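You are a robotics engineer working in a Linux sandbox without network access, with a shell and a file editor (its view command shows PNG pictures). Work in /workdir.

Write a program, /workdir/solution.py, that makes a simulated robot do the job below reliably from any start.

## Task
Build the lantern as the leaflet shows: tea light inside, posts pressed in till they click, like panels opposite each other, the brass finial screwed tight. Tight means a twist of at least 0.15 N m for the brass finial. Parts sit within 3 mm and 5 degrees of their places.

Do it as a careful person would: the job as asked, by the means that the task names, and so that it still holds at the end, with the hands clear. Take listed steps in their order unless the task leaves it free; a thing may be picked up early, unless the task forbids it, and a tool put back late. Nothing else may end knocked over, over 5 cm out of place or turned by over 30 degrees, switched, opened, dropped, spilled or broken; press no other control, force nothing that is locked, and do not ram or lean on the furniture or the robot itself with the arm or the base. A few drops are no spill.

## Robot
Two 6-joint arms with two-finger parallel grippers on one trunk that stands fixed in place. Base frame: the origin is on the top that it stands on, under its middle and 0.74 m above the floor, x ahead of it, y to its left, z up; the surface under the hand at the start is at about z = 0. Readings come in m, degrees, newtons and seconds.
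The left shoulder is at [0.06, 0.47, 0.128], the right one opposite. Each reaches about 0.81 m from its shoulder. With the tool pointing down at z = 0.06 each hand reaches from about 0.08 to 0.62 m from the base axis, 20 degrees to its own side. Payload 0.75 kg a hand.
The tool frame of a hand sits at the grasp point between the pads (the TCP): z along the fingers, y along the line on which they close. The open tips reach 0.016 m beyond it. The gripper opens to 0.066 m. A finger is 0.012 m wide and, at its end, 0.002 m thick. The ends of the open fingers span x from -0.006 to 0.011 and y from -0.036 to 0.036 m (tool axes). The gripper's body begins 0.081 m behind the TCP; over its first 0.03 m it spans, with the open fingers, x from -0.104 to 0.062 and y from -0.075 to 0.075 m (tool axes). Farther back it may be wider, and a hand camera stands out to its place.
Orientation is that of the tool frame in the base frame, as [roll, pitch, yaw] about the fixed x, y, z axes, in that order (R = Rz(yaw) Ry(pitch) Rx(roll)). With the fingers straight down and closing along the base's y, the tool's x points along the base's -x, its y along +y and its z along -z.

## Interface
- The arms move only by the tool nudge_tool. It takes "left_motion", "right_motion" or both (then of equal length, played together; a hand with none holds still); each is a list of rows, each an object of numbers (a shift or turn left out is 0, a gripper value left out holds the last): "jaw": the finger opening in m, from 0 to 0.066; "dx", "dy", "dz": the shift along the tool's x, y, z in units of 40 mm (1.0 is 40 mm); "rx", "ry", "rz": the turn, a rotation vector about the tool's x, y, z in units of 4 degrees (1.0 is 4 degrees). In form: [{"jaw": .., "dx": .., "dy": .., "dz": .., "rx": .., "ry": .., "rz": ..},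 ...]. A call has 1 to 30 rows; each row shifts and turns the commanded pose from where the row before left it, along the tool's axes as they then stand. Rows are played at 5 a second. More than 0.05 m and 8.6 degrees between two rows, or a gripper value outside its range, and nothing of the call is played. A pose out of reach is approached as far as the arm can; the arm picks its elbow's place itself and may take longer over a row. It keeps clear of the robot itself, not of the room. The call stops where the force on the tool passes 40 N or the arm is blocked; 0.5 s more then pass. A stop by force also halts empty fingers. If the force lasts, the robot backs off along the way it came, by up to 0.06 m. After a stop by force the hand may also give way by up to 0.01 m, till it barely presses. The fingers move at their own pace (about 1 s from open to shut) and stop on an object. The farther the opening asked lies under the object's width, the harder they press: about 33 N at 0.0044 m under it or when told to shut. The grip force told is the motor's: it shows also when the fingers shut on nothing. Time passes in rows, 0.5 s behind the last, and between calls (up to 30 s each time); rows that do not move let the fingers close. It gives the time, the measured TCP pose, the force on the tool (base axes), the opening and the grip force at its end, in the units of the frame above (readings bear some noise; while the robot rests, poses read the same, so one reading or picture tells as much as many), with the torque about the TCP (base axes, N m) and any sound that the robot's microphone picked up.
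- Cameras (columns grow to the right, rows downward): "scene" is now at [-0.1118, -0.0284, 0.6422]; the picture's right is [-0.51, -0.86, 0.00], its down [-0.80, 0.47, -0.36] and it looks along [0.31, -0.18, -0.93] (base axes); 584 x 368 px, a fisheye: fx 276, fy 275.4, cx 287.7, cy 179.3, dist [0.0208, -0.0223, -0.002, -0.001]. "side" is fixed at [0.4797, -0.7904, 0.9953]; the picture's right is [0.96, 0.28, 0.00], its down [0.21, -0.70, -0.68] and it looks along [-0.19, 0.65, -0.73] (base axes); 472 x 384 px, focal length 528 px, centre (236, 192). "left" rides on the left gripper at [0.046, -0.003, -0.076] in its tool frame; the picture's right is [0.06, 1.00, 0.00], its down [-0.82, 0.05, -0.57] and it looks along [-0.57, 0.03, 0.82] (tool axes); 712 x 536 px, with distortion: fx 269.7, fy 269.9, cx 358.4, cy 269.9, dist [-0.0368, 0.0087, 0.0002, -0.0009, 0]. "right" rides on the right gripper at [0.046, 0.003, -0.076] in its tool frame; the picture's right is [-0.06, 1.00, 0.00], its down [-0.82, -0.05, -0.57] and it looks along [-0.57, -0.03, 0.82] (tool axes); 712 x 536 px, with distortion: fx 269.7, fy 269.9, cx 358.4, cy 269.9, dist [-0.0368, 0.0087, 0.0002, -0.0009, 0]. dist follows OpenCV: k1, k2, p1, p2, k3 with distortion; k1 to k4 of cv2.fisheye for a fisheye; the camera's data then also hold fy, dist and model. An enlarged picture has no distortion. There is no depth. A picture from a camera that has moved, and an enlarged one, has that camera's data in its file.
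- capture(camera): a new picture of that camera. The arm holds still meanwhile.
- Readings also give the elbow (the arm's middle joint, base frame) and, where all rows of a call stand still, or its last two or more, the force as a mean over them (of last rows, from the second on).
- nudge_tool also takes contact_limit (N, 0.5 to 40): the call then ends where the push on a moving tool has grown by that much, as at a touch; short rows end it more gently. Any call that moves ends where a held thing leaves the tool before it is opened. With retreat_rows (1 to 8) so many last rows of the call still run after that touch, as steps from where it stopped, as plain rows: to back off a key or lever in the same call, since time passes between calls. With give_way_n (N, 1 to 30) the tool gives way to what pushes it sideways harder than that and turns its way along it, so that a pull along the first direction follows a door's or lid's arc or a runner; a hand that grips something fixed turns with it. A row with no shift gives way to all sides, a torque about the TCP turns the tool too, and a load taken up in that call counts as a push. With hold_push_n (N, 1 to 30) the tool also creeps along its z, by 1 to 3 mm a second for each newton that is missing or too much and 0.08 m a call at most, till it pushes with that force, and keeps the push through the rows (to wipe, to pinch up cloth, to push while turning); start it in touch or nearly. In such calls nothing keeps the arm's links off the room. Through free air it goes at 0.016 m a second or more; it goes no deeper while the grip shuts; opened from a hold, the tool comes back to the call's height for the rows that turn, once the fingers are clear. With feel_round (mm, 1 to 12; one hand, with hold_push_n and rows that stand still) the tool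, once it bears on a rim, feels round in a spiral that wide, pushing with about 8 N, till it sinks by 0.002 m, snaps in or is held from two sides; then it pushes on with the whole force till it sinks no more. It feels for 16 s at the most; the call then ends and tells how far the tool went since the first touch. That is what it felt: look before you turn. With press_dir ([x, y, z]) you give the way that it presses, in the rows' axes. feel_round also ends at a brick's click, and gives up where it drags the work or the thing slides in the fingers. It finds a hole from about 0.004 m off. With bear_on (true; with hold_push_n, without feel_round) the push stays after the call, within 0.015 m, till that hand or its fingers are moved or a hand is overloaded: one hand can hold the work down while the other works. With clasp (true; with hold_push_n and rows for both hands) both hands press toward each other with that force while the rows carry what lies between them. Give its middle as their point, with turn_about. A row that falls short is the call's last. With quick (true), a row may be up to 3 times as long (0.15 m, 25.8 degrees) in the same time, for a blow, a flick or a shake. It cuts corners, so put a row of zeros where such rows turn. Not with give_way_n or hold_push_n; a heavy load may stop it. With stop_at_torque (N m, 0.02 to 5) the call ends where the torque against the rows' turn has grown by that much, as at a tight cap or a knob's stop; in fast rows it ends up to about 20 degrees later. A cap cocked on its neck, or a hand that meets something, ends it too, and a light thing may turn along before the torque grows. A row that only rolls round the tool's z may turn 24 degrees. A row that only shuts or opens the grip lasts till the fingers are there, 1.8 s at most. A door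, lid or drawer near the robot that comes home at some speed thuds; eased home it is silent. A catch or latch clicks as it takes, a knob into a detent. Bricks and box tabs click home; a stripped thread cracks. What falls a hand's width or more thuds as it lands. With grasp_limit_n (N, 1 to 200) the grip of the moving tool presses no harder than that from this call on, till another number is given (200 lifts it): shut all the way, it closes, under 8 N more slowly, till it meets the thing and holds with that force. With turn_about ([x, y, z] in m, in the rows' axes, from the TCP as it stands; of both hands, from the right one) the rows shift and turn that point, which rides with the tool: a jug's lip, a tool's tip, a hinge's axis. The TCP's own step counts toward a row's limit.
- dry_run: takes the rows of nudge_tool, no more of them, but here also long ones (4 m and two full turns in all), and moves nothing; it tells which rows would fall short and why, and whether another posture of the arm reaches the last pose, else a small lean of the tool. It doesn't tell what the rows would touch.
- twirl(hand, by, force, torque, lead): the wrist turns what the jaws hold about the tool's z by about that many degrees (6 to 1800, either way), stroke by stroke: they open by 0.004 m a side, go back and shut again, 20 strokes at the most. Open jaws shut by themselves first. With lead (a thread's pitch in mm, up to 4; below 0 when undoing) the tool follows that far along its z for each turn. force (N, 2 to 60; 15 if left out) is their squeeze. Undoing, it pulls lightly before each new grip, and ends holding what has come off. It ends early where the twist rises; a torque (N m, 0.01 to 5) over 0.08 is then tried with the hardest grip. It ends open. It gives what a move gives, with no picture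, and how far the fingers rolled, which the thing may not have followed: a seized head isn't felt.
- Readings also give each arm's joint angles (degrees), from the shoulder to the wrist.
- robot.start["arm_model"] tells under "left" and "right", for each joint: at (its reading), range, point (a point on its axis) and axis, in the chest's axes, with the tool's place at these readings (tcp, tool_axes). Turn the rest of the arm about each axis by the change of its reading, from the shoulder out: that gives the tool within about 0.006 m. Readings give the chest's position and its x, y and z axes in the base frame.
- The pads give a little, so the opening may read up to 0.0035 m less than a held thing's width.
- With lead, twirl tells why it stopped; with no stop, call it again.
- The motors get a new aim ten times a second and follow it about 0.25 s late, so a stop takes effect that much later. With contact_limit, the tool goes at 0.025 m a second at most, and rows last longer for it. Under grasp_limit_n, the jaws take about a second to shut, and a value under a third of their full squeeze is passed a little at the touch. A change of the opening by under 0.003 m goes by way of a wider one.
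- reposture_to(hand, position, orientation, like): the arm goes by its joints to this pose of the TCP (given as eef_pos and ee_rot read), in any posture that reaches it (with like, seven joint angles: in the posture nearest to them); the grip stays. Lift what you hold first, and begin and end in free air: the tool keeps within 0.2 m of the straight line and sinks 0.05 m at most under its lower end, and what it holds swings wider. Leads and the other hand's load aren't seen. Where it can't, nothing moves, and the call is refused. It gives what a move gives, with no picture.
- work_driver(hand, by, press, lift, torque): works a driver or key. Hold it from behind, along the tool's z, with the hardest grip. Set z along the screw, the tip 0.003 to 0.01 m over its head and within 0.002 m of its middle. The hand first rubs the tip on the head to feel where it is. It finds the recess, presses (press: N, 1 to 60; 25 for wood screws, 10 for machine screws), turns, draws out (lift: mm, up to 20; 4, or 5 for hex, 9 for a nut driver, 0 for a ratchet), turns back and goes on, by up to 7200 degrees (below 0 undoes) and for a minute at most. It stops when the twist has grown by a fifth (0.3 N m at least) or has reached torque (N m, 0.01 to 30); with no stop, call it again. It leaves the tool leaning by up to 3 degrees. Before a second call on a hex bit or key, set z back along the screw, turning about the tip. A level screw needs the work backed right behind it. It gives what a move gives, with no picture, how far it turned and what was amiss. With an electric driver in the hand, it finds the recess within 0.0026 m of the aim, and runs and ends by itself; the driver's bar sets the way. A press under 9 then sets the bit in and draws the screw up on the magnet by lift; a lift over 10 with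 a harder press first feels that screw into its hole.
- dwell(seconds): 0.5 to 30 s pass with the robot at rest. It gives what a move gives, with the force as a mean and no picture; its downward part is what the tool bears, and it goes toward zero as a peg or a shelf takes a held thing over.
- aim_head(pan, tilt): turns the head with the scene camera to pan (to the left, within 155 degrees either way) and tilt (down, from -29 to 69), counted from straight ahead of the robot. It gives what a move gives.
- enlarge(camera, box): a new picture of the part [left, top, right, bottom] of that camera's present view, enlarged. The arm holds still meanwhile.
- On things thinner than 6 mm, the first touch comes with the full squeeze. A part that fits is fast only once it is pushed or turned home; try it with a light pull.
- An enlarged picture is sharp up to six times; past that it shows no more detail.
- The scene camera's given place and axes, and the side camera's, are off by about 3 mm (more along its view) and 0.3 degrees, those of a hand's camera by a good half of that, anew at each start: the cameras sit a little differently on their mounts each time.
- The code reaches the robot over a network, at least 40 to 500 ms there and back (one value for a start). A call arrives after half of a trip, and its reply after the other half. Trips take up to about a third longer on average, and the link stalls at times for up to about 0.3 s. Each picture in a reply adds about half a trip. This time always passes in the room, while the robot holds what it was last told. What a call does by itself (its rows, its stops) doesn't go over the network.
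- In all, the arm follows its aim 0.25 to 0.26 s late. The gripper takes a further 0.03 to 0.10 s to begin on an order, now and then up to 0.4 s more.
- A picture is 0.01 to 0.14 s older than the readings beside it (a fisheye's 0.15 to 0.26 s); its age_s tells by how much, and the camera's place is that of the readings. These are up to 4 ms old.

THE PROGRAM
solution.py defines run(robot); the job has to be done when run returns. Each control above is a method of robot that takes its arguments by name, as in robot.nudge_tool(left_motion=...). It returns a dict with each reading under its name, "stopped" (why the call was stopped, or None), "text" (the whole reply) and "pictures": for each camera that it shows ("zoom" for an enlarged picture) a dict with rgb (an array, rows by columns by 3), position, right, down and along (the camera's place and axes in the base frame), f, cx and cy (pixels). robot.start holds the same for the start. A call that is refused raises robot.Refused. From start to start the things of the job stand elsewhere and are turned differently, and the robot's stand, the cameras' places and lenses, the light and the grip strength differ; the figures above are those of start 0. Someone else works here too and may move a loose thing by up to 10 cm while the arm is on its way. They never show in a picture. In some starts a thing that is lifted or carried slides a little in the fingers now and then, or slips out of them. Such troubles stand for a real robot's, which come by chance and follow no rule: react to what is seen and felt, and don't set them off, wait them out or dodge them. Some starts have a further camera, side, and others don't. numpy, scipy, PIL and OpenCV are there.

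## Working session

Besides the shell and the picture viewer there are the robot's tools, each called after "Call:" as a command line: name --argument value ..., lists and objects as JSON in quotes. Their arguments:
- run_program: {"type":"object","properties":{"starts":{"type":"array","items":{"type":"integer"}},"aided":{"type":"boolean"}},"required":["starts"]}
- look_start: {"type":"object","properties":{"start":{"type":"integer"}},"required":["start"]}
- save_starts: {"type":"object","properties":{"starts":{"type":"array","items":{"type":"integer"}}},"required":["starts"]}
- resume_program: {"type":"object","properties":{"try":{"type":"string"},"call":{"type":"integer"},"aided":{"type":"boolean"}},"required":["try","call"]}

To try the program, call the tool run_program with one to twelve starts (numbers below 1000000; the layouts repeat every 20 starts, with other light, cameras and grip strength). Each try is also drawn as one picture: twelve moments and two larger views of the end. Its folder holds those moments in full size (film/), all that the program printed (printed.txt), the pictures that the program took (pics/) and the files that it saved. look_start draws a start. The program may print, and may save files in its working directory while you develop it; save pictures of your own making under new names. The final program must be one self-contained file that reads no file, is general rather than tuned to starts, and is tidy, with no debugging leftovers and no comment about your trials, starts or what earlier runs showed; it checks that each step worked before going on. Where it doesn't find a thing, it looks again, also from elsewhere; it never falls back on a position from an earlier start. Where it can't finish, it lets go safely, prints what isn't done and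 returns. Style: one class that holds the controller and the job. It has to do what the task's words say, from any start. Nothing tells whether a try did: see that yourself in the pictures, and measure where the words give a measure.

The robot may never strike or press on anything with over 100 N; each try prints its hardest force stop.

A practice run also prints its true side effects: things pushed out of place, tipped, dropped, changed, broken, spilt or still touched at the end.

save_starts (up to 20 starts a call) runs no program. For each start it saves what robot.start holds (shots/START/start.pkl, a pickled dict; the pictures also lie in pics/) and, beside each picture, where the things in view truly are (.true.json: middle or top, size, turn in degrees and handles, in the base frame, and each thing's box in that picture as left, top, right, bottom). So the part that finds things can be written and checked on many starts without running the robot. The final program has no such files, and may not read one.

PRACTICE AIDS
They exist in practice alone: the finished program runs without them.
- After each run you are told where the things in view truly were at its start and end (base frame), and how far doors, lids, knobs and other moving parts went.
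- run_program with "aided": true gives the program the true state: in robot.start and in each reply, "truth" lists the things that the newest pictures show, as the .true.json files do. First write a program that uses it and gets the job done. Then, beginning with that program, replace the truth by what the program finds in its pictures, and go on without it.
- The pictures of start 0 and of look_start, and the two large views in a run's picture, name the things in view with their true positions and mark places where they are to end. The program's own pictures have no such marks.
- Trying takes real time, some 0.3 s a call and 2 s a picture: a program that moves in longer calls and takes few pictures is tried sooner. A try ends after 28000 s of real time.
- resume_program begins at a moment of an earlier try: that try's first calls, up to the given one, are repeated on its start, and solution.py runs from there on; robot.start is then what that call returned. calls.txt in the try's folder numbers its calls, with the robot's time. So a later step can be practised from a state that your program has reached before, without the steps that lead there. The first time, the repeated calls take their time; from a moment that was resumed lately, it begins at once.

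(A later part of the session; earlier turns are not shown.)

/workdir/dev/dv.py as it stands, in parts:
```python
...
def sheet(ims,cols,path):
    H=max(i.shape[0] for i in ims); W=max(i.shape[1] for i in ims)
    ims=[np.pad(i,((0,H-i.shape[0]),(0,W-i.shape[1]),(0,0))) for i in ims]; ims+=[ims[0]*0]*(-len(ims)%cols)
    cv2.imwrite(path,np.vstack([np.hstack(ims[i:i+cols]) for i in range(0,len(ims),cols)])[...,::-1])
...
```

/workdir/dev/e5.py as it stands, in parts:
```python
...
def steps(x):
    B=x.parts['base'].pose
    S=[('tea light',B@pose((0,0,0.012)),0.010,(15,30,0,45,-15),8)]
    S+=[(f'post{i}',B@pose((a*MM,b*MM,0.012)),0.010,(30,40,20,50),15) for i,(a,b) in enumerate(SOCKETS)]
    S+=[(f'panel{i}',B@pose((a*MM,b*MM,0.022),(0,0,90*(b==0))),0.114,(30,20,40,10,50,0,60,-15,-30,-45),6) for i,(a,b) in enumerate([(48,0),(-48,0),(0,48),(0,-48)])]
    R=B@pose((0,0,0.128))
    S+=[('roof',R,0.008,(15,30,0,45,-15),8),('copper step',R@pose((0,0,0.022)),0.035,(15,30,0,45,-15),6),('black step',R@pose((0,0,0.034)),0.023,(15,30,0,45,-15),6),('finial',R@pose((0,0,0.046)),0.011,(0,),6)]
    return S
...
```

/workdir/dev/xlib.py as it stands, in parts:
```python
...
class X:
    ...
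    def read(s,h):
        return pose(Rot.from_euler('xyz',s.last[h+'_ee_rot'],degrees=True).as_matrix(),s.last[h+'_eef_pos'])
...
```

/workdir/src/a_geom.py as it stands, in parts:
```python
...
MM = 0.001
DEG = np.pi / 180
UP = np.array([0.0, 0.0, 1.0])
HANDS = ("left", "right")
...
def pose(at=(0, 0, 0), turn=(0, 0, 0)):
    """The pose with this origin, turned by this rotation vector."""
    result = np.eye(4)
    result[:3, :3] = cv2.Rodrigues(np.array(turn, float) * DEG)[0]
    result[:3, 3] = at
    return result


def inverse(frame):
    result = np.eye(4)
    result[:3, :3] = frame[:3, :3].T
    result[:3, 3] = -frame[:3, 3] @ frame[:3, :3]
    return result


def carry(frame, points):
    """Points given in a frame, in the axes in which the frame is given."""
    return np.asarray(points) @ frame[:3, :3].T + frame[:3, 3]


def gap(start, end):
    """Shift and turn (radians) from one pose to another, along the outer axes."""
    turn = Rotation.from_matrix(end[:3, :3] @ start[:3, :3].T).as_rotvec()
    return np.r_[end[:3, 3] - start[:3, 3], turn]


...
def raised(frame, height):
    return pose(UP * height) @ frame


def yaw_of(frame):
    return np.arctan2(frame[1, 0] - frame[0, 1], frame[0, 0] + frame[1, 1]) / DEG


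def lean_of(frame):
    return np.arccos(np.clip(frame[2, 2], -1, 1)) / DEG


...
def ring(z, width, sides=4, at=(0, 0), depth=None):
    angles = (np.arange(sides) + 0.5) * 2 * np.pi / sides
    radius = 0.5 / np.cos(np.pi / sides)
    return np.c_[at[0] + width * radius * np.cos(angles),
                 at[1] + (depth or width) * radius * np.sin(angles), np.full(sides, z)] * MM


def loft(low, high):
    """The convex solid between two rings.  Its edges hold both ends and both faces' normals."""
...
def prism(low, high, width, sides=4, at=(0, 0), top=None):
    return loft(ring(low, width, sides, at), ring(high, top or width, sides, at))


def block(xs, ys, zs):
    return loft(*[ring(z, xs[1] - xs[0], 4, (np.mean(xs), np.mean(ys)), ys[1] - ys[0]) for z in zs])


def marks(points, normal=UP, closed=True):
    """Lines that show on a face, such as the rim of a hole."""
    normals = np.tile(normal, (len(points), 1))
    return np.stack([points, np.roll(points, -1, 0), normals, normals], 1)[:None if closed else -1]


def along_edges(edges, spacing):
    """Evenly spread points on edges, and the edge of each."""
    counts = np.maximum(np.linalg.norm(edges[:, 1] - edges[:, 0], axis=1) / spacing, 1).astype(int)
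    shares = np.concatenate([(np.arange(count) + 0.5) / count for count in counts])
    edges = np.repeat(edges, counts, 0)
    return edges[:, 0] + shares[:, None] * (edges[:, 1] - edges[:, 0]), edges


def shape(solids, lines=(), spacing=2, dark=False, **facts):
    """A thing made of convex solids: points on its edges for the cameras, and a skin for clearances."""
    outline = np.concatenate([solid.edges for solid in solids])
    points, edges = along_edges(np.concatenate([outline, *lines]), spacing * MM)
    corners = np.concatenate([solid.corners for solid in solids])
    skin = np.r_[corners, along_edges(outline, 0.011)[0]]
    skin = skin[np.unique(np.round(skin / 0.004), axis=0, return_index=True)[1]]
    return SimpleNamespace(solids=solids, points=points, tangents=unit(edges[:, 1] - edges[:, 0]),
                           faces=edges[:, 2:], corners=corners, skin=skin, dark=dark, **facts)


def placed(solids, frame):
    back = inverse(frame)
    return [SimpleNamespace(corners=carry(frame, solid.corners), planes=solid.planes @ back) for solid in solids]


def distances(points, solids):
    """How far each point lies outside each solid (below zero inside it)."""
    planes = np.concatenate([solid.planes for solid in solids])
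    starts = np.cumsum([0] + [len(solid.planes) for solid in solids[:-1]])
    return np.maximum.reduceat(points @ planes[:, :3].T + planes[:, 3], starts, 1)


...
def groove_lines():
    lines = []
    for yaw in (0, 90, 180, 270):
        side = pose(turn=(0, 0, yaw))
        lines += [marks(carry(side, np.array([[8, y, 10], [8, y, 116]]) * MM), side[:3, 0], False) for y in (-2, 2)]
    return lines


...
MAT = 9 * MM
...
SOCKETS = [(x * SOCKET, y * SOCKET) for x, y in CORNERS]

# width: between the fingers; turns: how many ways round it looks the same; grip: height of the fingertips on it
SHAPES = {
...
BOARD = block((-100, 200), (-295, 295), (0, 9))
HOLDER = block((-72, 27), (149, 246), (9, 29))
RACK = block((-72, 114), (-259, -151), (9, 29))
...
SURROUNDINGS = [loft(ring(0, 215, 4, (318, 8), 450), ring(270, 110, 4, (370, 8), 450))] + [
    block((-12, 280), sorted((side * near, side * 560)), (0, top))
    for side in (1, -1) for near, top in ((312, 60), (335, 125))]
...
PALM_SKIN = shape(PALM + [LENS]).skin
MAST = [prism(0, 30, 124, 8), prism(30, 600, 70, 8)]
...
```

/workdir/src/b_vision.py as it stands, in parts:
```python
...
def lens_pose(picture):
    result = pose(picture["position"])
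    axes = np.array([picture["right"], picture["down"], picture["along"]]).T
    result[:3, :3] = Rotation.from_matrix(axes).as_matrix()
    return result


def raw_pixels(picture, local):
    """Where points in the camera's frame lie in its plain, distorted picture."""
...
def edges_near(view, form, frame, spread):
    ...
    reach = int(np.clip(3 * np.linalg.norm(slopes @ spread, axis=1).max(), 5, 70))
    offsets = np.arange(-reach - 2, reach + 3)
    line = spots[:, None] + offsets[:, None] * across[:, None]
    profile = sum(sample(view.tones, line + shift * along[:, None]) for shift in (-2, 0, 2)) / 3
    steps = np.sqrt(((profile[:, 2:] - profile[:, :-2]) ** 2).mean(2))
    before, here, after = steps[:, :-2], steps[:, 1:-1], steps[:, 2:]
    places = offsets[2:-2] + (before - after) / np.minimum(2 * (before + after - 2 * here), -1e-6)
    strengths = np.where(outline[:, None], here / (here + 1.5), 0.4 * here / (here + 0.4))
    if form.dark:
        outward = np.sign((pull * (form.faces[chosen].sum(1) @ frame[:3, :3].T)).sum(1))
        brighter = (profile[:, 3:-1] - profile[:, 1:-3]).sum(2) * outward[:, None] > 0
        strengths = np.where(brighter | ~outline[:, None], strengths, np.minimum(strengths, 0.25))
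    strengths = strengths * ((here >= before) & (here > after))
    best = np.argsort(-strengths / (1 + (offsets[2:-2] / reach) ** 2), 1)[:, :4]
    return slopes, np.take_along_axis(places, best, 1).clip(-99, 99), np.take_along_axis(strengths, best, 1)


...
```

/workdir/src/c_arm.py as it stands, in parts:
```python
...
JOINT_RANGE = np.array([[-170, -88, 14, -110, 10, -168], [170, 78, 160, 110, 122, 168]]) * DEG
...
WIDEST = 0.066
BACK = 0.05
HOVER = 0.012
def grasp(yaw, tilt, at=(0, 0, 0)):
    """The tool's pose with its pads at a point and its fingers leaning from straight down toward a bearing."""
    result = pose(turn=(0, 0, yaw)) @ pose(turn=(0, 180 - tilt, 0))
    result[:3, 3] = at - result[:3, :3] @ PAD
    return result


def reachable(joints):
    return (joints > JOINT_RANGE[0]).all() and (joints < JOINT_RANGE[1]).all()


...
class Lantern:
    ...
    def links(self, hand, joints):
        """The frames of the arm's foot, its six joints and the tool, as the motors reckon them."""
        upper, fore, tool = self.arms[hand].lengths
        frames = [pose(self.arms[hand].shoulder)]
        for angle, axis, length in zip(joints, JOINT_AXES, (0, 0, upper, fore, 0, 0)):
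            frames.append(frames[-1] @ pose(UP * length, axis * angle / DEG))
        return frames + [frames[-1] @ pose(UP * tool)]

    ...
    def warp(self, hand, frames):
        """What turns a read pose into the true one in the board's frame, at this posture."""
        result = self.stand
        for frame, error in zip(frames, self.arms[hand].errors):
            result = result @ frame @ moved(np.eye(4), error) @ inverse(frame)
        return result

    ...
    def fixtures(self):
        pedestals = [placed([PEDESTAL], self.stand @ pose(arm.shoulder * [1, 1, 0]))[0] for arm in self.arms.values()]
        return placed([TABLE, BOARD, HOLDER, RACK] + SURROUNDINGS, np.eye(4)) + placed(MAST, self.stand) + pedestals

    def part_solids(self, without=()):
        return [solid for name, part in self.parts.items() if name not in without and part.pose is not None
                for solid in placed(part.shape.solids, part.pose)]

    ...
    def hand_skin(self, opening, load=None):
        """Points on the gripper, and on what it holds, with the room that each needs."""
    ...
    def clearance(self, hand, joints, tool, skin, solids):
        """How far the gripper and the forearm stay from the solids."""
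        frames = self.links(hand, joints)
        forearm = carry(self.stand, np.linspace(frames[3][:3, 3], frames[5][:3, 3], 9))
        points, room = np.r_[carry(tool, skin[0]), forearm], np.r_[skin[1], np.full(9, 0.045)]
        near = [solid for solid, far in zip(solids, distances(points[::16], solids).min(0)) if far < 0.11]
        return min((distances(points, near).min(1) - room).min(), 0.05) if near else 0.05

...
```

View /workdir/runs/010_start1/film.png

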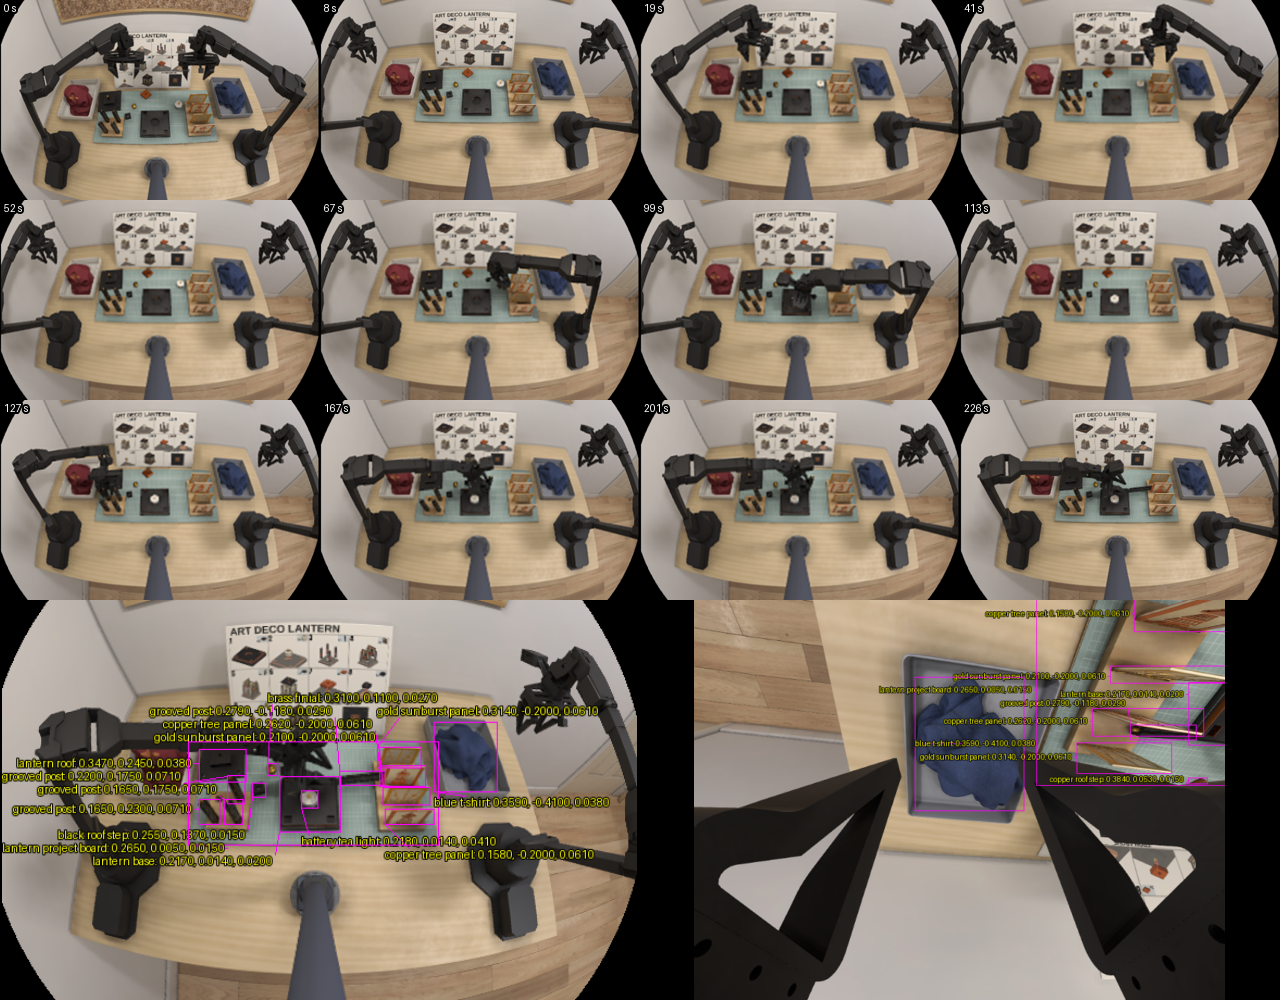

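```bash
cd /workdir; python3 - <<'E'
import cv2,numpy as np
ims=[cv2.imread(f'runs/010_start1/pics/{n}.png') for n in ['006_zoom','039_zoom','064_zoom','065_zoom']]
print([i.shape for i in ims])
H=540
ims=[cv2.resize(i,None,fx=H/i.shape[0],fy=H/i.shape[0]) for i in ims]
ims=[(255*(i/255)**0.7).astype(np.uint8) for i in ims]
a=np.hstack(ims[:2]);b=np.hstack([ims[3],ims[2]])
W=max(a.shape[1],b.shape[1]); p=lambda x:np.pad(x,((0,0),(0,W-x.shape[1]),(0,0)))
cv2.imwrite('out/a.png',np.vstack([p(a),p(b)]))
E
```

```text
[(584, 584, 3), (539, 712, 3), (539, 712, 3), (584, 584, 3)]
```

View /workdir/out/a.png

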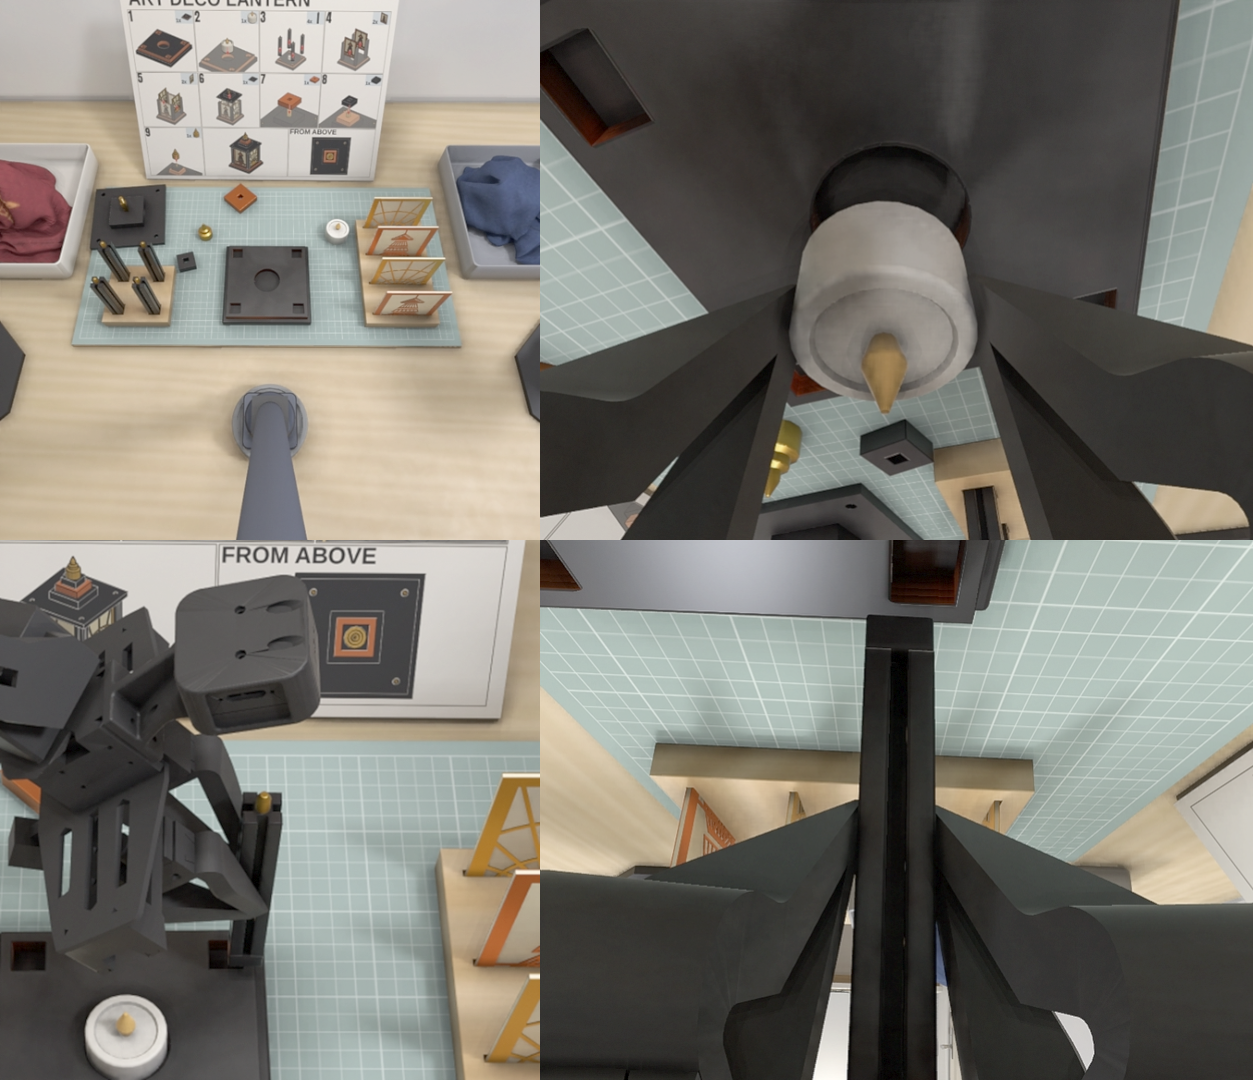

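```bash
cd /workdir; cat dev/t2.py | head -40; python3 - <<'E'
import pickle,numpy as np,json
d=pickle.load(open('shots/0/start.pkl','rb'))
m=d['arm_model']['left']
p=np.array([m['point'][j] for j in (1,3,5)]+[m['tcp']]); print(np.linalg.norm(np.diff(p,axis=0),axis=1), p[0], m['range'])
L=pickle.load(open('runs/009_start1/log.pkl','rb'))
for e in L:
    if 'hold_push_n' in e['kw']: print(e['n'],{k:v for k,v in e['kw'].items() if 'motion' not in k}); print(e['r']['text'][:1500])
print(json.load(open('shots/7/pics/000_scene.true.json'))['things'][:40:4])
E
```

```text
import sys,pickle,time; sys.path.insert(0,'dev')
exec(open('src/a_geom.py').read()+open('src/b_vision.py').read()+open('dev/dv.py').read())
C=pickle.load(open('out/c5.pkl','rb')); V={}
for n,c in C.items():
    if 'zoom' not in n: continue
    v=SimpleNamespace(rgb=c.rgb,f=c.f,centre=np.array([c.cx,c.cy]),lens=c.T,screens=[HOLDER,RACK]); t=time.time(); r=locate(v)
    if r: print(n,gmm(v.lens,r[0]),round(time.time()-t,2)); v.lens=r[0]
    v.tones=edge_image(v); V[n[:3]]=v
rng=np.random.default_rng(1); ims=[]
for name,at,yaw,vs in [('base',(0,0,9),0,['062']),('roof',(132.6,240.9,9),5.4,['092']),('roof',(132.6,240.9,9),5.4,['127']),('finial',(95.6,105.5,9),7,['100']),('finial',(95.6,105.5,9),7,['127']),('tea light',(95.4,-117,9),0,['115']),('tea light',(95.4,-117,9),0,['127']),('copper step',(170,48,9),-44,['107']),('black step',(40.3,132.8,9),15,['127']),('post',(5,170,9),0,['078']),('post',(5,170,9),0,['127']),('panel',(-57,-205,9),90,['127'])]:
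    T=pose(np.array(at)*MM,(0,0,yaw)); sp=doubt((4,4,0.5),(2,2,6)); E=[]; t=time.time()
    for k in range(8):
        r=fit(SHAPES[name],moved(T,sp@rng.standard_normal(6)*[1,1,0,0,0,1]),sp,[V[v] for v in vs]); E.append(np.r_[gmm(T,r.pose),r.match])
    print(name,vs,np.median(E,0),np.std(E,0),r.points,round((time.time()-t)/8,2)); ims.append(draw(V[vs[0]],[(SHAPES[name],r.pose)],crop=300))
sheet(ims,6,'out/a.png')
[0.30588034 0.30002565 0.19975497] [0.06 0.47 0.  ] [[-175.0, 175.0], [-104.0, 70.0], [0.0, 0.0], [2.0, 178.0], [-175.0, 175.0], [-105.0, 126.0], [-175.0, 175.0]]
38 {'hold_push_n': 15, 'feel_round': 3, 'press_dir': [0.6076509833209319, -0.0059679559217656886, 0.7941817587751677]}
clock: 73.8
left_eef_pos: [0.2601, -0.0469, 0.0913]
left_ee_rot: [179.1, 39.1, 90.8]
left_wrist_force: [3.7, -5.4, 3.9]
left_mean force: [0.69, -1.61, 7.86]
left_wrist_torque: [0.45, 0.28, -0.04]
left_width: 0.0153
left_grip_force: 32.9
left_joint angles: [63.5, 22.5, 0.0, 94.5, 31.1, 30.3, -48.0]
left_elbow: [0.1352, 0.318, 0.3809]
right_eef_pos: [0.2773, -0.4534, 0.274]
right_ee_rot: [179.3, 0.0, -170.5]
right_wrist_force: [1.8, 0.4, 0.2]
right_mean force: [0.66, 0.26, 0.1]
right_wrist_torque: [0.02, 0.05, -0.05]
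right_width: 0.0659
right_grip_force: 0.1
right_joint angles: [3.8, -26.0, 0.0, 106.4, 0.7, 99.6, -5.7]
right_elbow: [-0.0205, -0.4752, 0.4259]
left joints allow a turn about the tool's z of: [120.0, -220.0]
the left tool went since the first touch: [0.001, 0.0013, -0.0096]
chest position: [-0.0, -0.0, 0.1281]
chest axes: [[1.0, 0.0, 0.0], [0.0, 1.0, 0.0], [0.0, 0.0, 1.0]]
head pan, tilt: [0.0, 62.0]
heard: snap
stopped in row 5 (left hand): it sank and bears again, or is held from two sides; the commanded pose is now the measured one
[{'name': 'battery tea light', 'centre': [0.336, 0.116, 0.029], 'size': [0.038, 0.038, 0.04], 'yaw': -64.0, 'tilt': 0, 'foot_top_z': [0.009, 0.049], 'box': [324, 150, 338, 165]}, {'name': 'gold sunburst panel', 'centre': [0.414, -0.2, 0.061], 'size': [0.087, 0.003, 0.104], 'yaw': -90.0, 'tilt': 2, 'foot_top_z': [0.009, 0.113], 'box': [426, 157, 463, 181]}, {'name': 'grooved post', 'centre': [0.265, 0.175, 0.071], 'size': [0.016, 0.016, 0.124], 'yaw': -90.0, 'tilt': 0, 'foot_top_z': [0.009, 0.133], 'box': [297, 143, 307, 170]}, {'name': 'brass finial', 'centre': [0.177, -0.157, 0.009], 'size': [0.024, 0.024, 0.036], 'yaw': 98.0, 'tilt': 116, 'foot_top_z': [-0.011, 0.029], 'box': [400, 241, 412, 255]}]
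```

```bash
cd /workdir; python3 - <<'E'
import re
s=open('src/a_geom.py').read()
s=s.replace('''                           faces=edges[:, 2:], corners=corners, skin=skin, dark=dark, **facts)
''','''                           faces=edges[:, 2:], corners=corners, skin=skin, dark=np.full(len(points), dark), **facts)


def joined(form, other, seat):
    """A shape with another one fixed to it."""
    added = dict(points=carry(seat, other.points), corners=carry(seat, other.corners), skin=carry(seat, other.skin),
                 tangents=other.tangents @ seat[:3, :3].T, faces=other.faces @ seat[:3, :3].T, dark=other.dark)
    return SimpleNamespace(**{**vars(form), "solids": form.solids + placed(other.solids, seat),
                              **{key: np.concatenate([getattr(form, key), more]) for key, more in added.items()}})
''')
a=s.index('# width: between the fingers'); b=s.index('BOARD = ')
s=s[:a]+'''LOW_TILTS = (15, 30, 0, 42, -15, -30)

# width: between the fingers; turns: how many ways round it looks the same; grips: the fingers' tilt and the height of
# their tips on it (mm), best first; lift: how far it is raised from where it stands; rims: how high above its seat it
# may catch on something on the way down; force: what presses it home (N)
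SHAPES = {
    "base": shape([prism(0, 11.7, 135.6), prism(11.7, 22.2, 124)],
                  [marks(ring(22.2, 40.2, 24))] + [marks(ring(22.2, 16.8, 4, at)) for at in SOCKETS], 3, True, turns=4),
    "tea light": shape([prism(0, 23.8, 37.7, 24), prism(23.8, 40, 9, 8, top=3)], [marks(ring(23.8, 30, 24))],
                       width=0.038, turns=24, grips=[(tilt, 13) for tilt in LOW_TILTS], lift=0.02, rims=[0.010], force=4),
    "post": shape([prism(0, 116, 16), prism(116, 121, 6.2, 12), prism(121, 124, 6.2, 12, top=2.5)], groove_lines(), 3, True,
                  width=0.016, turns=4, grips=[(tilt, height) for height in (48, 66) for tilt in (30, 20, 40, 8, -15, -30)],
                  lift=0.032, rims=[0.010], force=15),
    "panel": shape([block((-43.5, 43.5), (-1.5, 1.5), (0, 104))], spacing=3, width=0.003, turns=2,
                   grips=[(10, 58), (20, 70), (0, 48), (30, 78), (-10, 58), (40, 84), (-20, 70), (50, 86), (-30, 78), (-42, 84)],
                   lift=0.032, rims=[0.106], force=5),
    "roof": shape([prism(0, 8.1, 124), prism(8.1, 22, 55.6), prism(22, 45, 7.7), prism(45, 57, 5.8, 12)],
                  [marks(ring(8.1, 7.5, 12, at)) for at in SOCKETS], 3, True,
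                  width=0.056, turns=4, grips=[(tilt, 11) for tilt in LOW_TILTS], lift=0.02, rims=[0.008], force=6),
    "copper step": shape([prism(0, 12, 41.7)], [marks(ring(12, 9))], width=0.042, turns=4,
                         grips=[(tilt, 3) for tilt in LOW_TILTS], lift=0.02, rims=[0.035, 0.023], force=4),
    "black step": shape([prism(0, 12, 27.8)], [marks(ring(12, 9))], 1.5, True, width=0.028, turns=4,
                        grips=[(tilt, 3) for tilt in LOW_TILTS], lift=0.02, rims=[0.023, 0.011], force=4),
    "finial": shape([prism(0, 14.5, 23, 12), prism(14.5, 21.5, 15, 12), prism(21.5, 27.5, 8.8, 12),
                     prism(27.5, 36, 8.8, 12, top=1.5)], width=0.023, turns=24,
                    grips=[(tilt, 3) for tilt in (0, 15, 30, 42, -15, -30)], lift=0.02, rims=[0.011], force=4),
}

'''+s[b:]
open('src/a_geom.py','w').write(s)
s=open('src/b_vision.py').read()
s=s.replace('''    if form.dark:
        outward = np.sign((pull * (form.faces[chosen].sum(1) @ frame[:3, :3].T)).sum(1))
        brighter = (profile[:, 3:-1] - profile[:, 1:-3]).sum(2) * outward[:, None] > 0
        strengths = np.where(brighter | ~outline[:, None], strengths, np.minimum(strengths, 0.25))
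''','''    outward = np.sign((pull * (form.faces[chosen].sum(1) @ frame[:3, :3].T)).sum(1))
    brighter = (profile[:, 3:-1] - profile[:, 1:-3]).sum(2) * outward[:, None] > 0
    strengths = np.where(brighter | ~(outline & form.dark[chosen])[:, None], strengths, np.minimum(strengths, 0.25))
''')
open('src/b_vision.py','w').write(s)
E
cat > src/d_plan.py <<'E'

    # ------------------------------------------------------------------------ planning grips

    def opening_for(self, name):
        return min(self.parts[name].shape.width + 0.016, WIDEST)

    def grips(self, name, frame):
        """The tool's poses in the frame of a part that has this pose, in groups of like ones, the best group first."""
        form = self.parts[name].shape
        if lean_of(frame) > LYING:
            height = form.grips[0][1] * MM
            waist = carry(frame, UP * np.clip(height, 0.010, 0.05))
            waist[2] = max(waist[2], floor_at(waist) + 0.0125)
            bearing = np.arctan2(frame[1, 2], frame[0, 2]) / DEG
            return [[inverse(frame) @ grasp(bearing + flip, tilt, waist)]
                    for flip, tilt in ((180, 52), (0, -42), (180, 40), (0, 0), (180, 0), (0, 25), (180, 25), (0, -25), (180, -25))]
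        groups = []
        for tilt, height in form.grips:
            tips = 0.007 * np.cos(tilt * DEG) + max(0.007 * np.sin(tilt * DEG), -0.005 * np.sin(tilt * DEG))
            groups.append([grasp(yaw, tilt, UP * (height * MM + tips)) for yaw in np.arange(form.turns) * 360 / form.turns])
        return groups

    def strain(self, hand, tool, lift, skin, solids, limit):
        """How awkward it is to have the tool here, to draw it back and to raise it, if that is under the limit."""
        joints = self.joints(hand, inverse(self.stand) @ tool)
        if not reachable(joints * [1, 1, 1.5, 0.9, 1, 0.95]):
            return None
        poses = [tool] + [tool @ pose(UP * -back) for back in (0.008, 0.028, BACK)]
        poses += [raised(tool, height) for height in np.linspace(0, lift, int(lift / 0.03) + 2)[1:]]
        error = inverse(self.warp(hand, self.links(hand, joints)[:7]))
        postures = np.array([self.joints(hand, error @ each) for each in poses])
        _, _, elbow, roll, pitch, twist = postures.T / DEG
        effort = ((max(0, 45 - elbow.min()) / 25) ** 2 + (abs(roll).max() / 70) ** 2
                  + (max(0, 35 - pitch.min()) / 15) ** 2 + (abs(twist).max() / 170) ** 4)
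        if effort > limit or not reachable(postures):
            return None
        room = []
        for joints, each in zip(postures, poses):
            room.append(self.clearance(hand, joints, each, skin, solids))
            if room[-1] < 0:
                return None
        effort += 2 * max(0, 1 - min(room[1:]) / 0.008)
        return effort if effort < limit else None

    def easiest(self, hand, name, tools, lift, solids, limit=np.inf):
        """The least strain of these poses of the tool at a part, and which of them has it."""
        skin, best = self.hand_skin(self.opening_for(name)), None
        for index, tool in enumerate(tools):
            strain = self.strain(hand, tool, lift, skin, solids, best[0] if best else limit)
            best = best if strain is None else (strain, index)
        return best

    def plan(self, name, start, goals, rise, groups=None, limit=np.inf):
        """The hand and grip that suit both taking a part at one pose and setting it down at one of some others."""
        best, form = None, self.parts[name].shape
        solids = self.fixtures() + self.part_solids([name])
        for rank, grips in enumerate(groups or self.grips(name, start)):
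            if distances(carry(grips[0], PALM_SKIN), form.solids).min() < 0.005:
                continue
            for hand in HANDS:
                spare = (best.strain if best else limit) - 0.15 * rank
                take = self.easiest(hand, name, [start @ grip for grip in grips], form.lift, solids, spare)
                put = take and self.easiest(hand, name, [goal @ grips[take[1]] for goal in goals], rise, solids, spare - take[0])
                if put:
                    best = SimpleNamespace(name=name, hand=hand, grip=grips[take[1]], goal=goals[put[1]],
                                           strain=take[0] + put[0] + 0.15 * rank)
        return best

    def plan_fitting(self, name, start, goal, limit=np.inf):
        """A plan that ends with the part in its seat.  The finial is screwed on, so it must be held from straight above."""
        form = self.parts[name].shape
        if lean_of(start) > LYING and form is not SHAPES["post"]:
            return None
        groups = self.grips(name, start)[:1] if name == "finial" else None
        return self.plan(name, start, turned(goal, form.turns), form.rims[0] + HOVER, groups, limit)

    def free_spots(self, name):
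        """Level places with room around them that both arms reach, the roomiest first."""
        spots = np.array([(x, y, 0) for x in np.arange(-0.2, 0.17, 0.02) for y in np.arange(-0.26, 0.27, 0.02)])
        spots[:, 2] = floor_at(spots)
        size = np.linalg.norm(self.parts[name].shape.corners, axis=1).max()
        solids = self.fixtures()[2:] + self.part_solids([name])
        room = np.min([distances(spots + UP * height, solids).min(1) + extra for height, extra in ((0.008, 0.04), (0.1, 0))], 0)
        reach = np.max([np.linalg.norm(spots - carry(self.stand, arm.shoulder), axis=1) for arm in self.arms.values()], 0)
        level = abs(distances(spots * [1, 1, 0], placed([BOARD_SIDES], np.eye(4)))[:, 0]) > 0.8 * size + 0.005
        merit = np.where(level & (room > size + 0.045), np.minimum(room, 0.11) - 0.2 * np.maximum(reach, 0.55), -np.inf)
        chosen = []
        while len(chosen) < 6 and merit.max() > -np.inf:
            chosen.append(spots[merit.argmax()])
            merit[np.linalg.norm(spots - chosen[-1], axis=1) < 0.05] = -np.inf
        return chosen

    def plan_detour(self, name, start, goal, again=True):
        """A plan that sets the part down somewhere from where it is easier to go on: upright, if it lies."""
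        form, lean = self.parts[name].shape, lean_of(start)
        leans = [0] if lean < LYING else [lean] if form is SHAPES["post"] else [max(0, lean - 94), *[lean] * again]
        for lean in leans:
            for spot in self.free_spots(name):
                goals = [resting(form, spot, yaw, lean) for yaw in range(0, 360, 30)]
                for _ in range(1 if lean < LYING else 6):
                    plan = self.plan(name, start, goals, HOVER)
                    if not plan:
                        break
                    after = plan.goal if lean > LYING else resting(form, spot, yaw_of(plan.goal), 0)
                    if self.plan_fitting(name, after, goal) or (lean > LYING and again and self.plan_detour(name, after, goal, False)):
                        return plan
                    goals = [each for each in goals if abs(gap(each, plan.goal)).max() > 0.6]
        return None
E
python3 - <<'E'
s=open('/workdir/src/a_geom.py').read()
s=s.replace('''def yaw_of(frame):''','''def turned(frame, turns):
    """The frame turned about its own z in so many even steps."""
    return [frame @ pose(turn=(0, 0, yaw)) for yaw in np.arange(turns) * 360 / turns]


def yaw_of(frame):''')
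s=s.replace('''HOLDER = ''','''BOARD_SIDES = block((-100, 200), (-295, 295), (-900, 900))
HOLDER = ''')
s+='''
LYING = 45


def floor_at(points):
    """The height of the mat or the table under points."""
    return MAT * (distances(np.reshape(points, (-1, 3)), [BOARD_SIDES]).reshape(np.shape(points)[:-1]) < 0)


def resting(form, spot, yaw, lean):
    """The pose of a shape that leans toward a bearing, with its middle over a spot and its lowest point on the floor."""
    frame = pose(turn=(0, 0, yaw)) @ pose(turn=(0, lean, 0))
    corners = carry(frame, form.corners)
    frame[:3, 3] = spot - carry(frame, UP * 0.4 * form.corners[:, 2].max())
    frame[2, 3] = -(corners[:, 2] - floor_at(corners + frame[:3, 3])).min()
    return frame
'''
open('/workdir/src/a_geom.py','w').write(s)
s=open('/workdir/src/c_arm.py').read()
s=s.replace("return (joints > JOINT_RANGE[0]).all() and (joints < JOINT_RANGE[1]).all()","return ((joints > JOINT_RANGE[0]) & (joints < JOINT_RANGE[1])).all()")
open('/workdir/src/c_arm.py','w').write(s)
E
cat > dev/truth.py <<'E'
NAMES={'battery tea light':'tea light','lantern roof':'roof','copper roof step':'copper step','black roof step':'black step','brass finial':'finial'}
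def true_parts(things):
    tr={t['name']:t for t in things}; b=np.array(tr['lantern base']['centre'])*[1,1,0]; P={}
    P['base']=pose(UP*MAT)
    for k,n in NAMES.items():
        t=tr[k]; c=np.array(t['centre'])-b; h=t['size'][2]; tilt=t.get('tilt',0)
        if tilt>45: R=pose(turn=(0,0,t['yaw']))@pose(turn=(0,tilt,0))
        elif tilt>3: R=pose(turn=(0,-tilt,0) if c[0]<-0.09 else (-tilt,0,0))@pose(turn=(0,0,t['yaw']))
        else: R=pose(turn=(0,0,t['yaw']))
        P[n]=pose(c)@R@pose(UP*-h/2)
    for i,(a,y) in enumerate([(5,225),(-50,225),(5,170),(-50,170)]): P[f'post {i+1}']=pose(np.array([a,y,9])*MM)
    for n,a in zip(('tree panel 1','tree panel 2','sunburst panel 1','sunburst panel 2'),[-57,47,-5,99]): P[n]=pose(np.array([a,-205,9])*MM,(0,0,90))
    return b,P
def kind(n): return 'post' if n.startswith('post') else 'panel' if 'panel' in n else n
E
cat > dev/p1.py <<'E'
import sys,pickle,time,json,glob
exec(''.join(open(f'src/{n}.py').read() for n in('a_geom','b_vision','c_arm','d_plan'))+'\n'+open('dev/dv.py').read()+open('dev/truth.py').read())
def world(s):
    d=pickle.load(open(f'shots/{s}/start.pkl','rb')); x=Lantern(SimpleNamespace(start=d))
    b,P=true_parts([t for f in glob.glob(f'shots/{s}/pics/*.true.json') for t in json.load(open(f))['things']])
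    x.stand=pose(-b); x.parts={n:SimpleNamespace(shape=SHAPES[kind(n)],pose=p) for n,p in P.items()}
    return x,b
def desc(x,p):
    T=x.parts[p.name].pose@p.grip; G=p.goal@p.grip
    f=lambda T:f'{np.arctan2(-T[0,1],T[1,1])/DEG:.0f}/{180-lean_of(T):.0f}'
    return f'{p.name[:2]}{p.name[-1]}:{p.hand[0]} {f(T)}>{f(G)} {p.strain:.1f}'
for s in map(int,sys.argv[1:]):
    x,b=world(s); B=x.parts['base'].pose; R=B@pose((0,0,0.128)); t=time.time(); out=[]
    S=[(['tea light'],B@pose((0,0,0.012)))]+[([f'post {i}' for i in(1,2,3,4)],B@pose((a*MM,c*MM,0.012))) for a,c in SOCKETS]
    S+=[([f'{k} panel {i}' for i in(1,2)],B@pose((a*MM,c*MM,0.022),(0,0,90*(c==0)))) for k,(a,c) in zip(('tree','tree','sunburst','sunburst'),[(0,48),(0,-48),(48,0),(-48,0)])]
    S+=[(['roof'],R),(['copper step'],R@pose((0,0,0.022))),(['black step'],R@pose((0,0,0.034))),(['finial'],R@pose((0,0,0.046)))]
    done=set()
    for names,goal in S:
        names=[n for n in names if n not in done]
        for k in range(4):
            best=None
            for n in names: best=x.plan_fitting(n,x.parts[n].pose,goal,best.strain if best else np.inf) or best
            if best: out.append(desc(x,best)); break
            p=x.plan_detour(names[0],x.parts[names[0]].pose,goal)
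            if not p: out.append('**FAIL '+names[0]); break
            out.append('{'+desc(x,p)+f' at {np.round(p.goal[:2,3]*1000)} lean {lean_of(p.goal):.0f}'+'}')
            x.parts[p.name].pose=p.goal if lean_of(p.goal)>LYING else resting(x.parts[p.name].shape,p.goal[:3,3],yaw_of(p.goal),0)
        n=best.name if best else names[0]; done.add(n); x.parts[n].pose=goal
    print(s,b[:2],f'{time.time()-t:.0f}s',' | '.join(out),flush=True)
E
(python3 dev/p1.py 0 1 2 7 > out/p1a.txt 2>&1 &  python3 dev/p1.py 5 8 16 18 > out/p1b.txt 2>&1; wait); cat out/p1a.txt out/p1b.txt
```

```text
0 [ 0.27 -0.04] 7s **FAIL tea light | po4:r 90/30>90/30 1.4 | po3:r 90/30>-0/30 0.4 | po1:l -0/8>-90/8 0.5 | po2:l 180/20>-90/20 0.6 | tr2:r -90/10>-0/10 0.7 | tr1:r -90/30>-0/30 1.5 | su2:r 90/10>90/10 0.0 | su1:r -90/20>90/20 1.1 | rof:l 1/15>-90/15 0.1 | cop:r -18/15>90/15 0.2 | blp:r 144/15>90/15 1.8 | fil:r 156/0>90/0 2.1
1 [0.21 0.01] 4s tet:l -65/30>-45/30 0.3 | po4:r 90/30>90/30 1.4 | po3:r 90/30>90/30 0.5 | po1:l 180/30>-90/30 0.8 | po2:l -90/30>-0/30 1.4 | tr1:l -90/40>180/40 2.3 | tr2:r 90/0>-0/0 0.3 | su2:r 90/10>90/10 0.0 | su1:r -90/10>90/10 0.7 | rof:l 5/0>-90/0 0.3 | cop:l -44/15>-90/15 1.7 | blp:l 105/0>-90/0 2.3 | fil:l 18/0>-120/0 0.8
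2 [0.32 0.1 ] 7s **FAIL tea light | po3:l 90/30>-90/30 1.9 | po1:l -0/15>-90/15 0.6 | po4:l -90/30>-0/30 0.9 | po2:l -0/30>-90/30 1.7 | tr1:l -90/20>-0/20 0.7 | tr2:l -90/30>-0/30 1.1 | su1:l -90/30>-90/30 0.7 | su2:r 90/30>90/30 1.3 | rof:l 3/15>-90/15 0.0 | cop:l -123/30>-90/30 1.7 | blp:l -49/15>-90/15 0.0 | {fil:l 47/15>-75/15 0.7 at [-200.   20.] lean 0} | fil:l -75/0>-60/0 0.0
7 [0.32 0.01] 23s tet:r 71/30>45/30 0.2 | po3:l 180/30>-90/30 1.8 | po4:l -90/8>-90/8 0.5 | po1:l -0/8>-90/8 0.5 | po2:l -90/15>-90/15 0.6 | tr1:l -90/40>-0/40 3.0 | tr2:r 90/10>-0/10 0.1 | su2:r 90/30>90/30 0.8 | su1:r 90/10>90/10 0.1 | rof:l 3/15>-90/15 0.1 | cop:r 21/27>90/15 0.5 | blp:r 38/42>90/42 3.0 | **FAIL finial
5 [0.21 0.06] 5s tet:r 79/30>60/30 0.2 | po3:l 180/30>-90/30 1.8 | po4:l -90/30>-0/30 0.9 | po1:l 180/40>180/40 1.6 | **FAIL post 2 | tr1:l -90/30>-0/30 0.8 | tr2:r 90/10>-0/10 0.2 | su1:l -90/30>-90/30 0.6 | su2:r 90/10>90/10 0.2 | rof:l 93/15>-90/15 0.5 | cop:r 75/15>90/15 0.1 | blp:l -20/15>-90/15 0.4 | **FAIL finial
8 [0.27 0.06] 7s tet:l -59/15>-60/15 0.0 | po3:l 180/30>-90/30 1.9 | po4:l -90/15>-0/15 0.7 | po1:l 180/20>-90/20 0.9 | po2:l 90/40>-0/40 1.8 | tr1:l -90/30>-0/30 0.8 | tr2:r 90/10>-0/10 0.4 | su2:r 90/30>90/30 0.8 | su1:r 90/10>90/10 0.7 | rof:l -87/15>-90/15 0.1 | cop:r -6/15>90/15 0.7 | blp:l 10/15>-90/15 0.8 | {fil:r 84/0>75/0 0.8 at [-160. -160.] lean 0} | fil:l -30/0>-45/0 0.8
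16 [0.21 0.06] 5s **FAIL tea light | po3:l 180/30>-90/30 1.8 | po4:l -90/30>-0/30 0.9 | po1:l 180/40>180/40 1.6 | **FAIL post 2 | tr1:l -90/30>-0/30 0.8 | tr2:r 90/10>-0/10 0.2 | su1:l -90/30>-90/30 0.6 | su2:r 90/10>90/10 0.2 | rof:l 93/15>-90/15 0.5 | **FAIL copper step | blp:l -22/15>-90/15 0.2 | **FAIL finial
18 [ 0.17 -0.04] 6s tet:l -133/45>15/30 1.1 | po3:r 90/30>-0/30 1.5 | po4:r 90/20>180/20 1.3 | po1:l 180/20>-90/20 0.6 | po2:l -90/15>-0/15 0.7 | tr2:r -90/20>180/20 1.8 | **FAIL tree panel 1 | su2:r -90/20>90/20 1.1 | su1:r -90/30>90/30 1.4 | rof:l -177/15>-90/15 0.5 | cop:r -26/15>90/15 0.2 | blp:r -49/15>90/15 2.5 | **FAIL finial
```

```bash
cd /workdir; python3 - <<'E'
import cv2,numpy as np,json,glob,pickle
ims=[]
for s in range(20):
    T={}
    for f in glob.glob(f'shots/{s}/pics/*.true.json'):
        for t in json.load(open(f))['things']: T[t['name']]=t
    b=np.array(T['lantern base']['centre'])*[1,1,0]
    for n,t in T.items():
        if 'shirt' in n or 'bin' in n or 'tray' in n or 'basket' in n:
            if s<6 or s==16: print(s,n,np.round((np.array(t['centre'])-b)*1000),t.get('top_z'),np.round((np.array(t.get('corners',[b]))-b)*1000).astype(int).tolist())
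    if s in (0,3,5,9):
        for c in ('side',):
            try: ims.append(cv2.imread(f'shots/{s}/pics/000_{c}.png'))
            except: pass
ims=[cv2.resize(i,None,fx=1.4,fy=1.4,interpolation=cv2.INTER_CUBIC) for i in ims]
cv2.imwrite('out/a.png',np.vstack([np.hstack(ims[:2]),np.hstack(ims[2:4])]))
E
```

```text
2 blue t-shirt [ 144. -415.   38.] 0.117 [[34, -435, 5], [122, -510, 6], [245, -370, 12], [148, -326, 28]]
16 red t-shirt [135. 424.  39.] 0.125 [[41, 435, 8], [81, 334, 5], [244, 421, 7], [194, 512, 19]]
```

View /workdir/out/a.png

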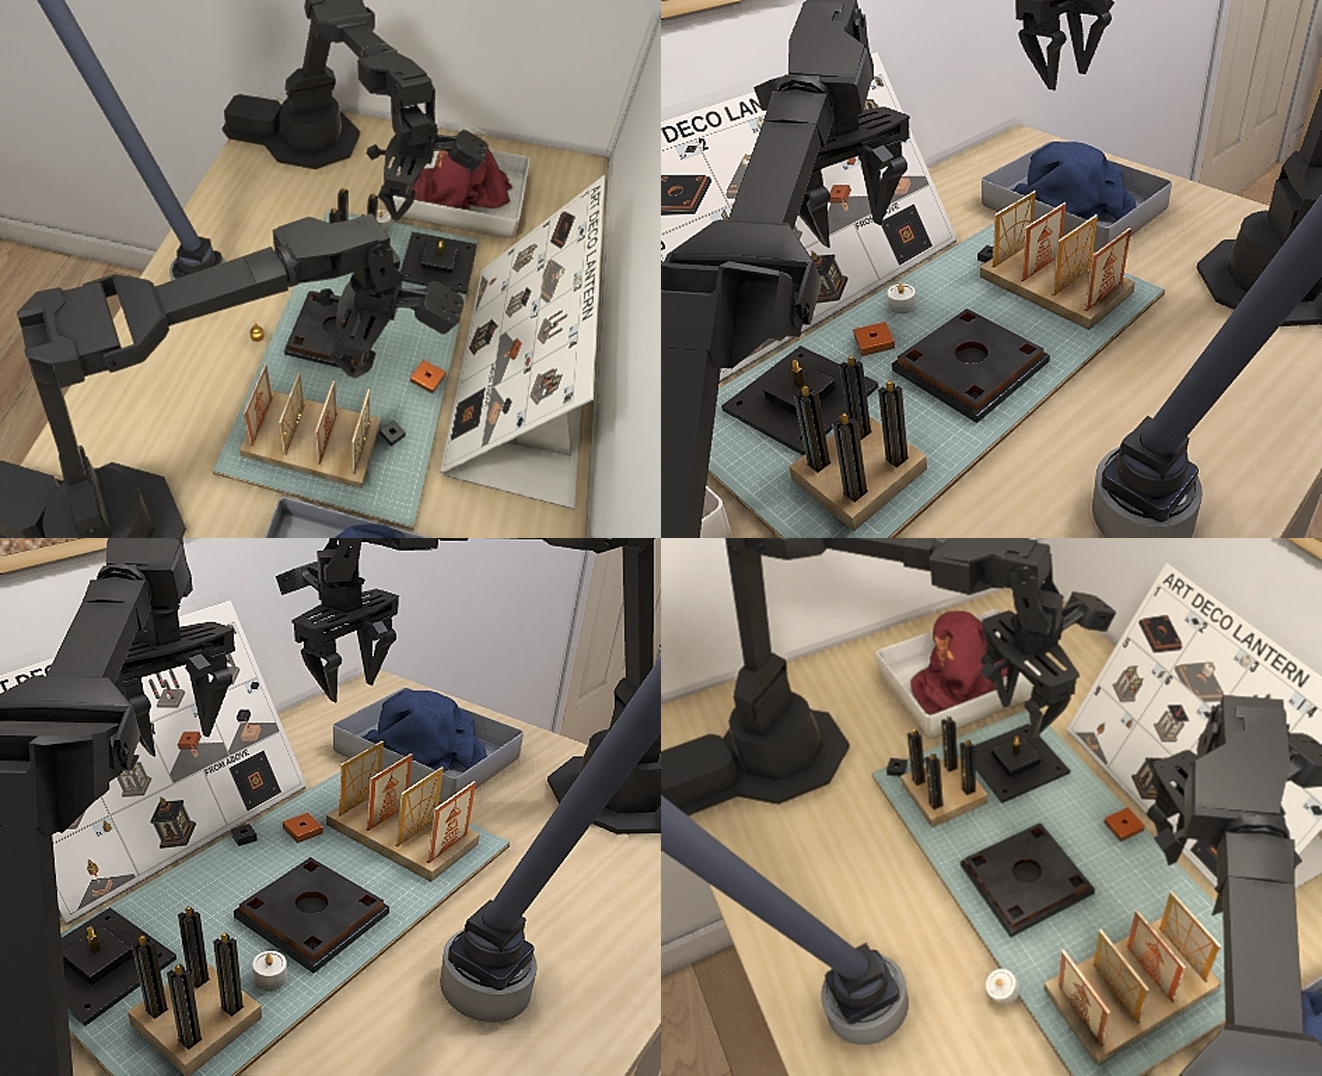

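```bash
cd /workdir; cat > dev/ov.py <<'E'
import sys,pickle,time,json,glob
exec(''.join(open(f'src/{n}.py').read() for n in('a_geom','b_vision','c_arm'))+'\n'+open('dev/dv.py').read()+open('dev/truth.py').read())
S=[SURROUNDINGS[0]]
for side in (1,-1):
    S+=[block((5,265),sorted((side*318,side*520)),(0,55)),loft(ring(55,220,4,(135,side*420),170),ring(125,110,4,(135,side*420),80))]
ims=[]
for s,c in((0,'side'),(3,'side'),(9,'side'),(1,'scene')):
    d=pickle.load(open(f'shots/{s}/start.pkl','rb')); b,P=true_parts([t for f in glob.glob(f'shots/{s}/pics/*.true.json') for t in json.load(open(f))['things']])
    p=d['pictures'][c]; L=pose(-b)@lens_pose(p); k=2.0
    im=cv2.resize(p['rgb'],None,fx=k,fy=k,interpolation=cv2.INTER_CUBIC)
    for so in S+placed(MAST,pose(-b))[:0]:
        pts=along_edges(so.edges,0.004)[0]
        for u in raw_pixels(p,carry(inverse(L),pts))*k: cv2.circle(im,(int(u[0]),int(u[1])),1,(255,0,255),-1)
    ims.append(im[50:550,150:950] if c=='side' else im[100:600,150:1000])
sheet(ims,2,'out/a.png')
E
python3 dev/ov.py
```

```text
(no output)
```

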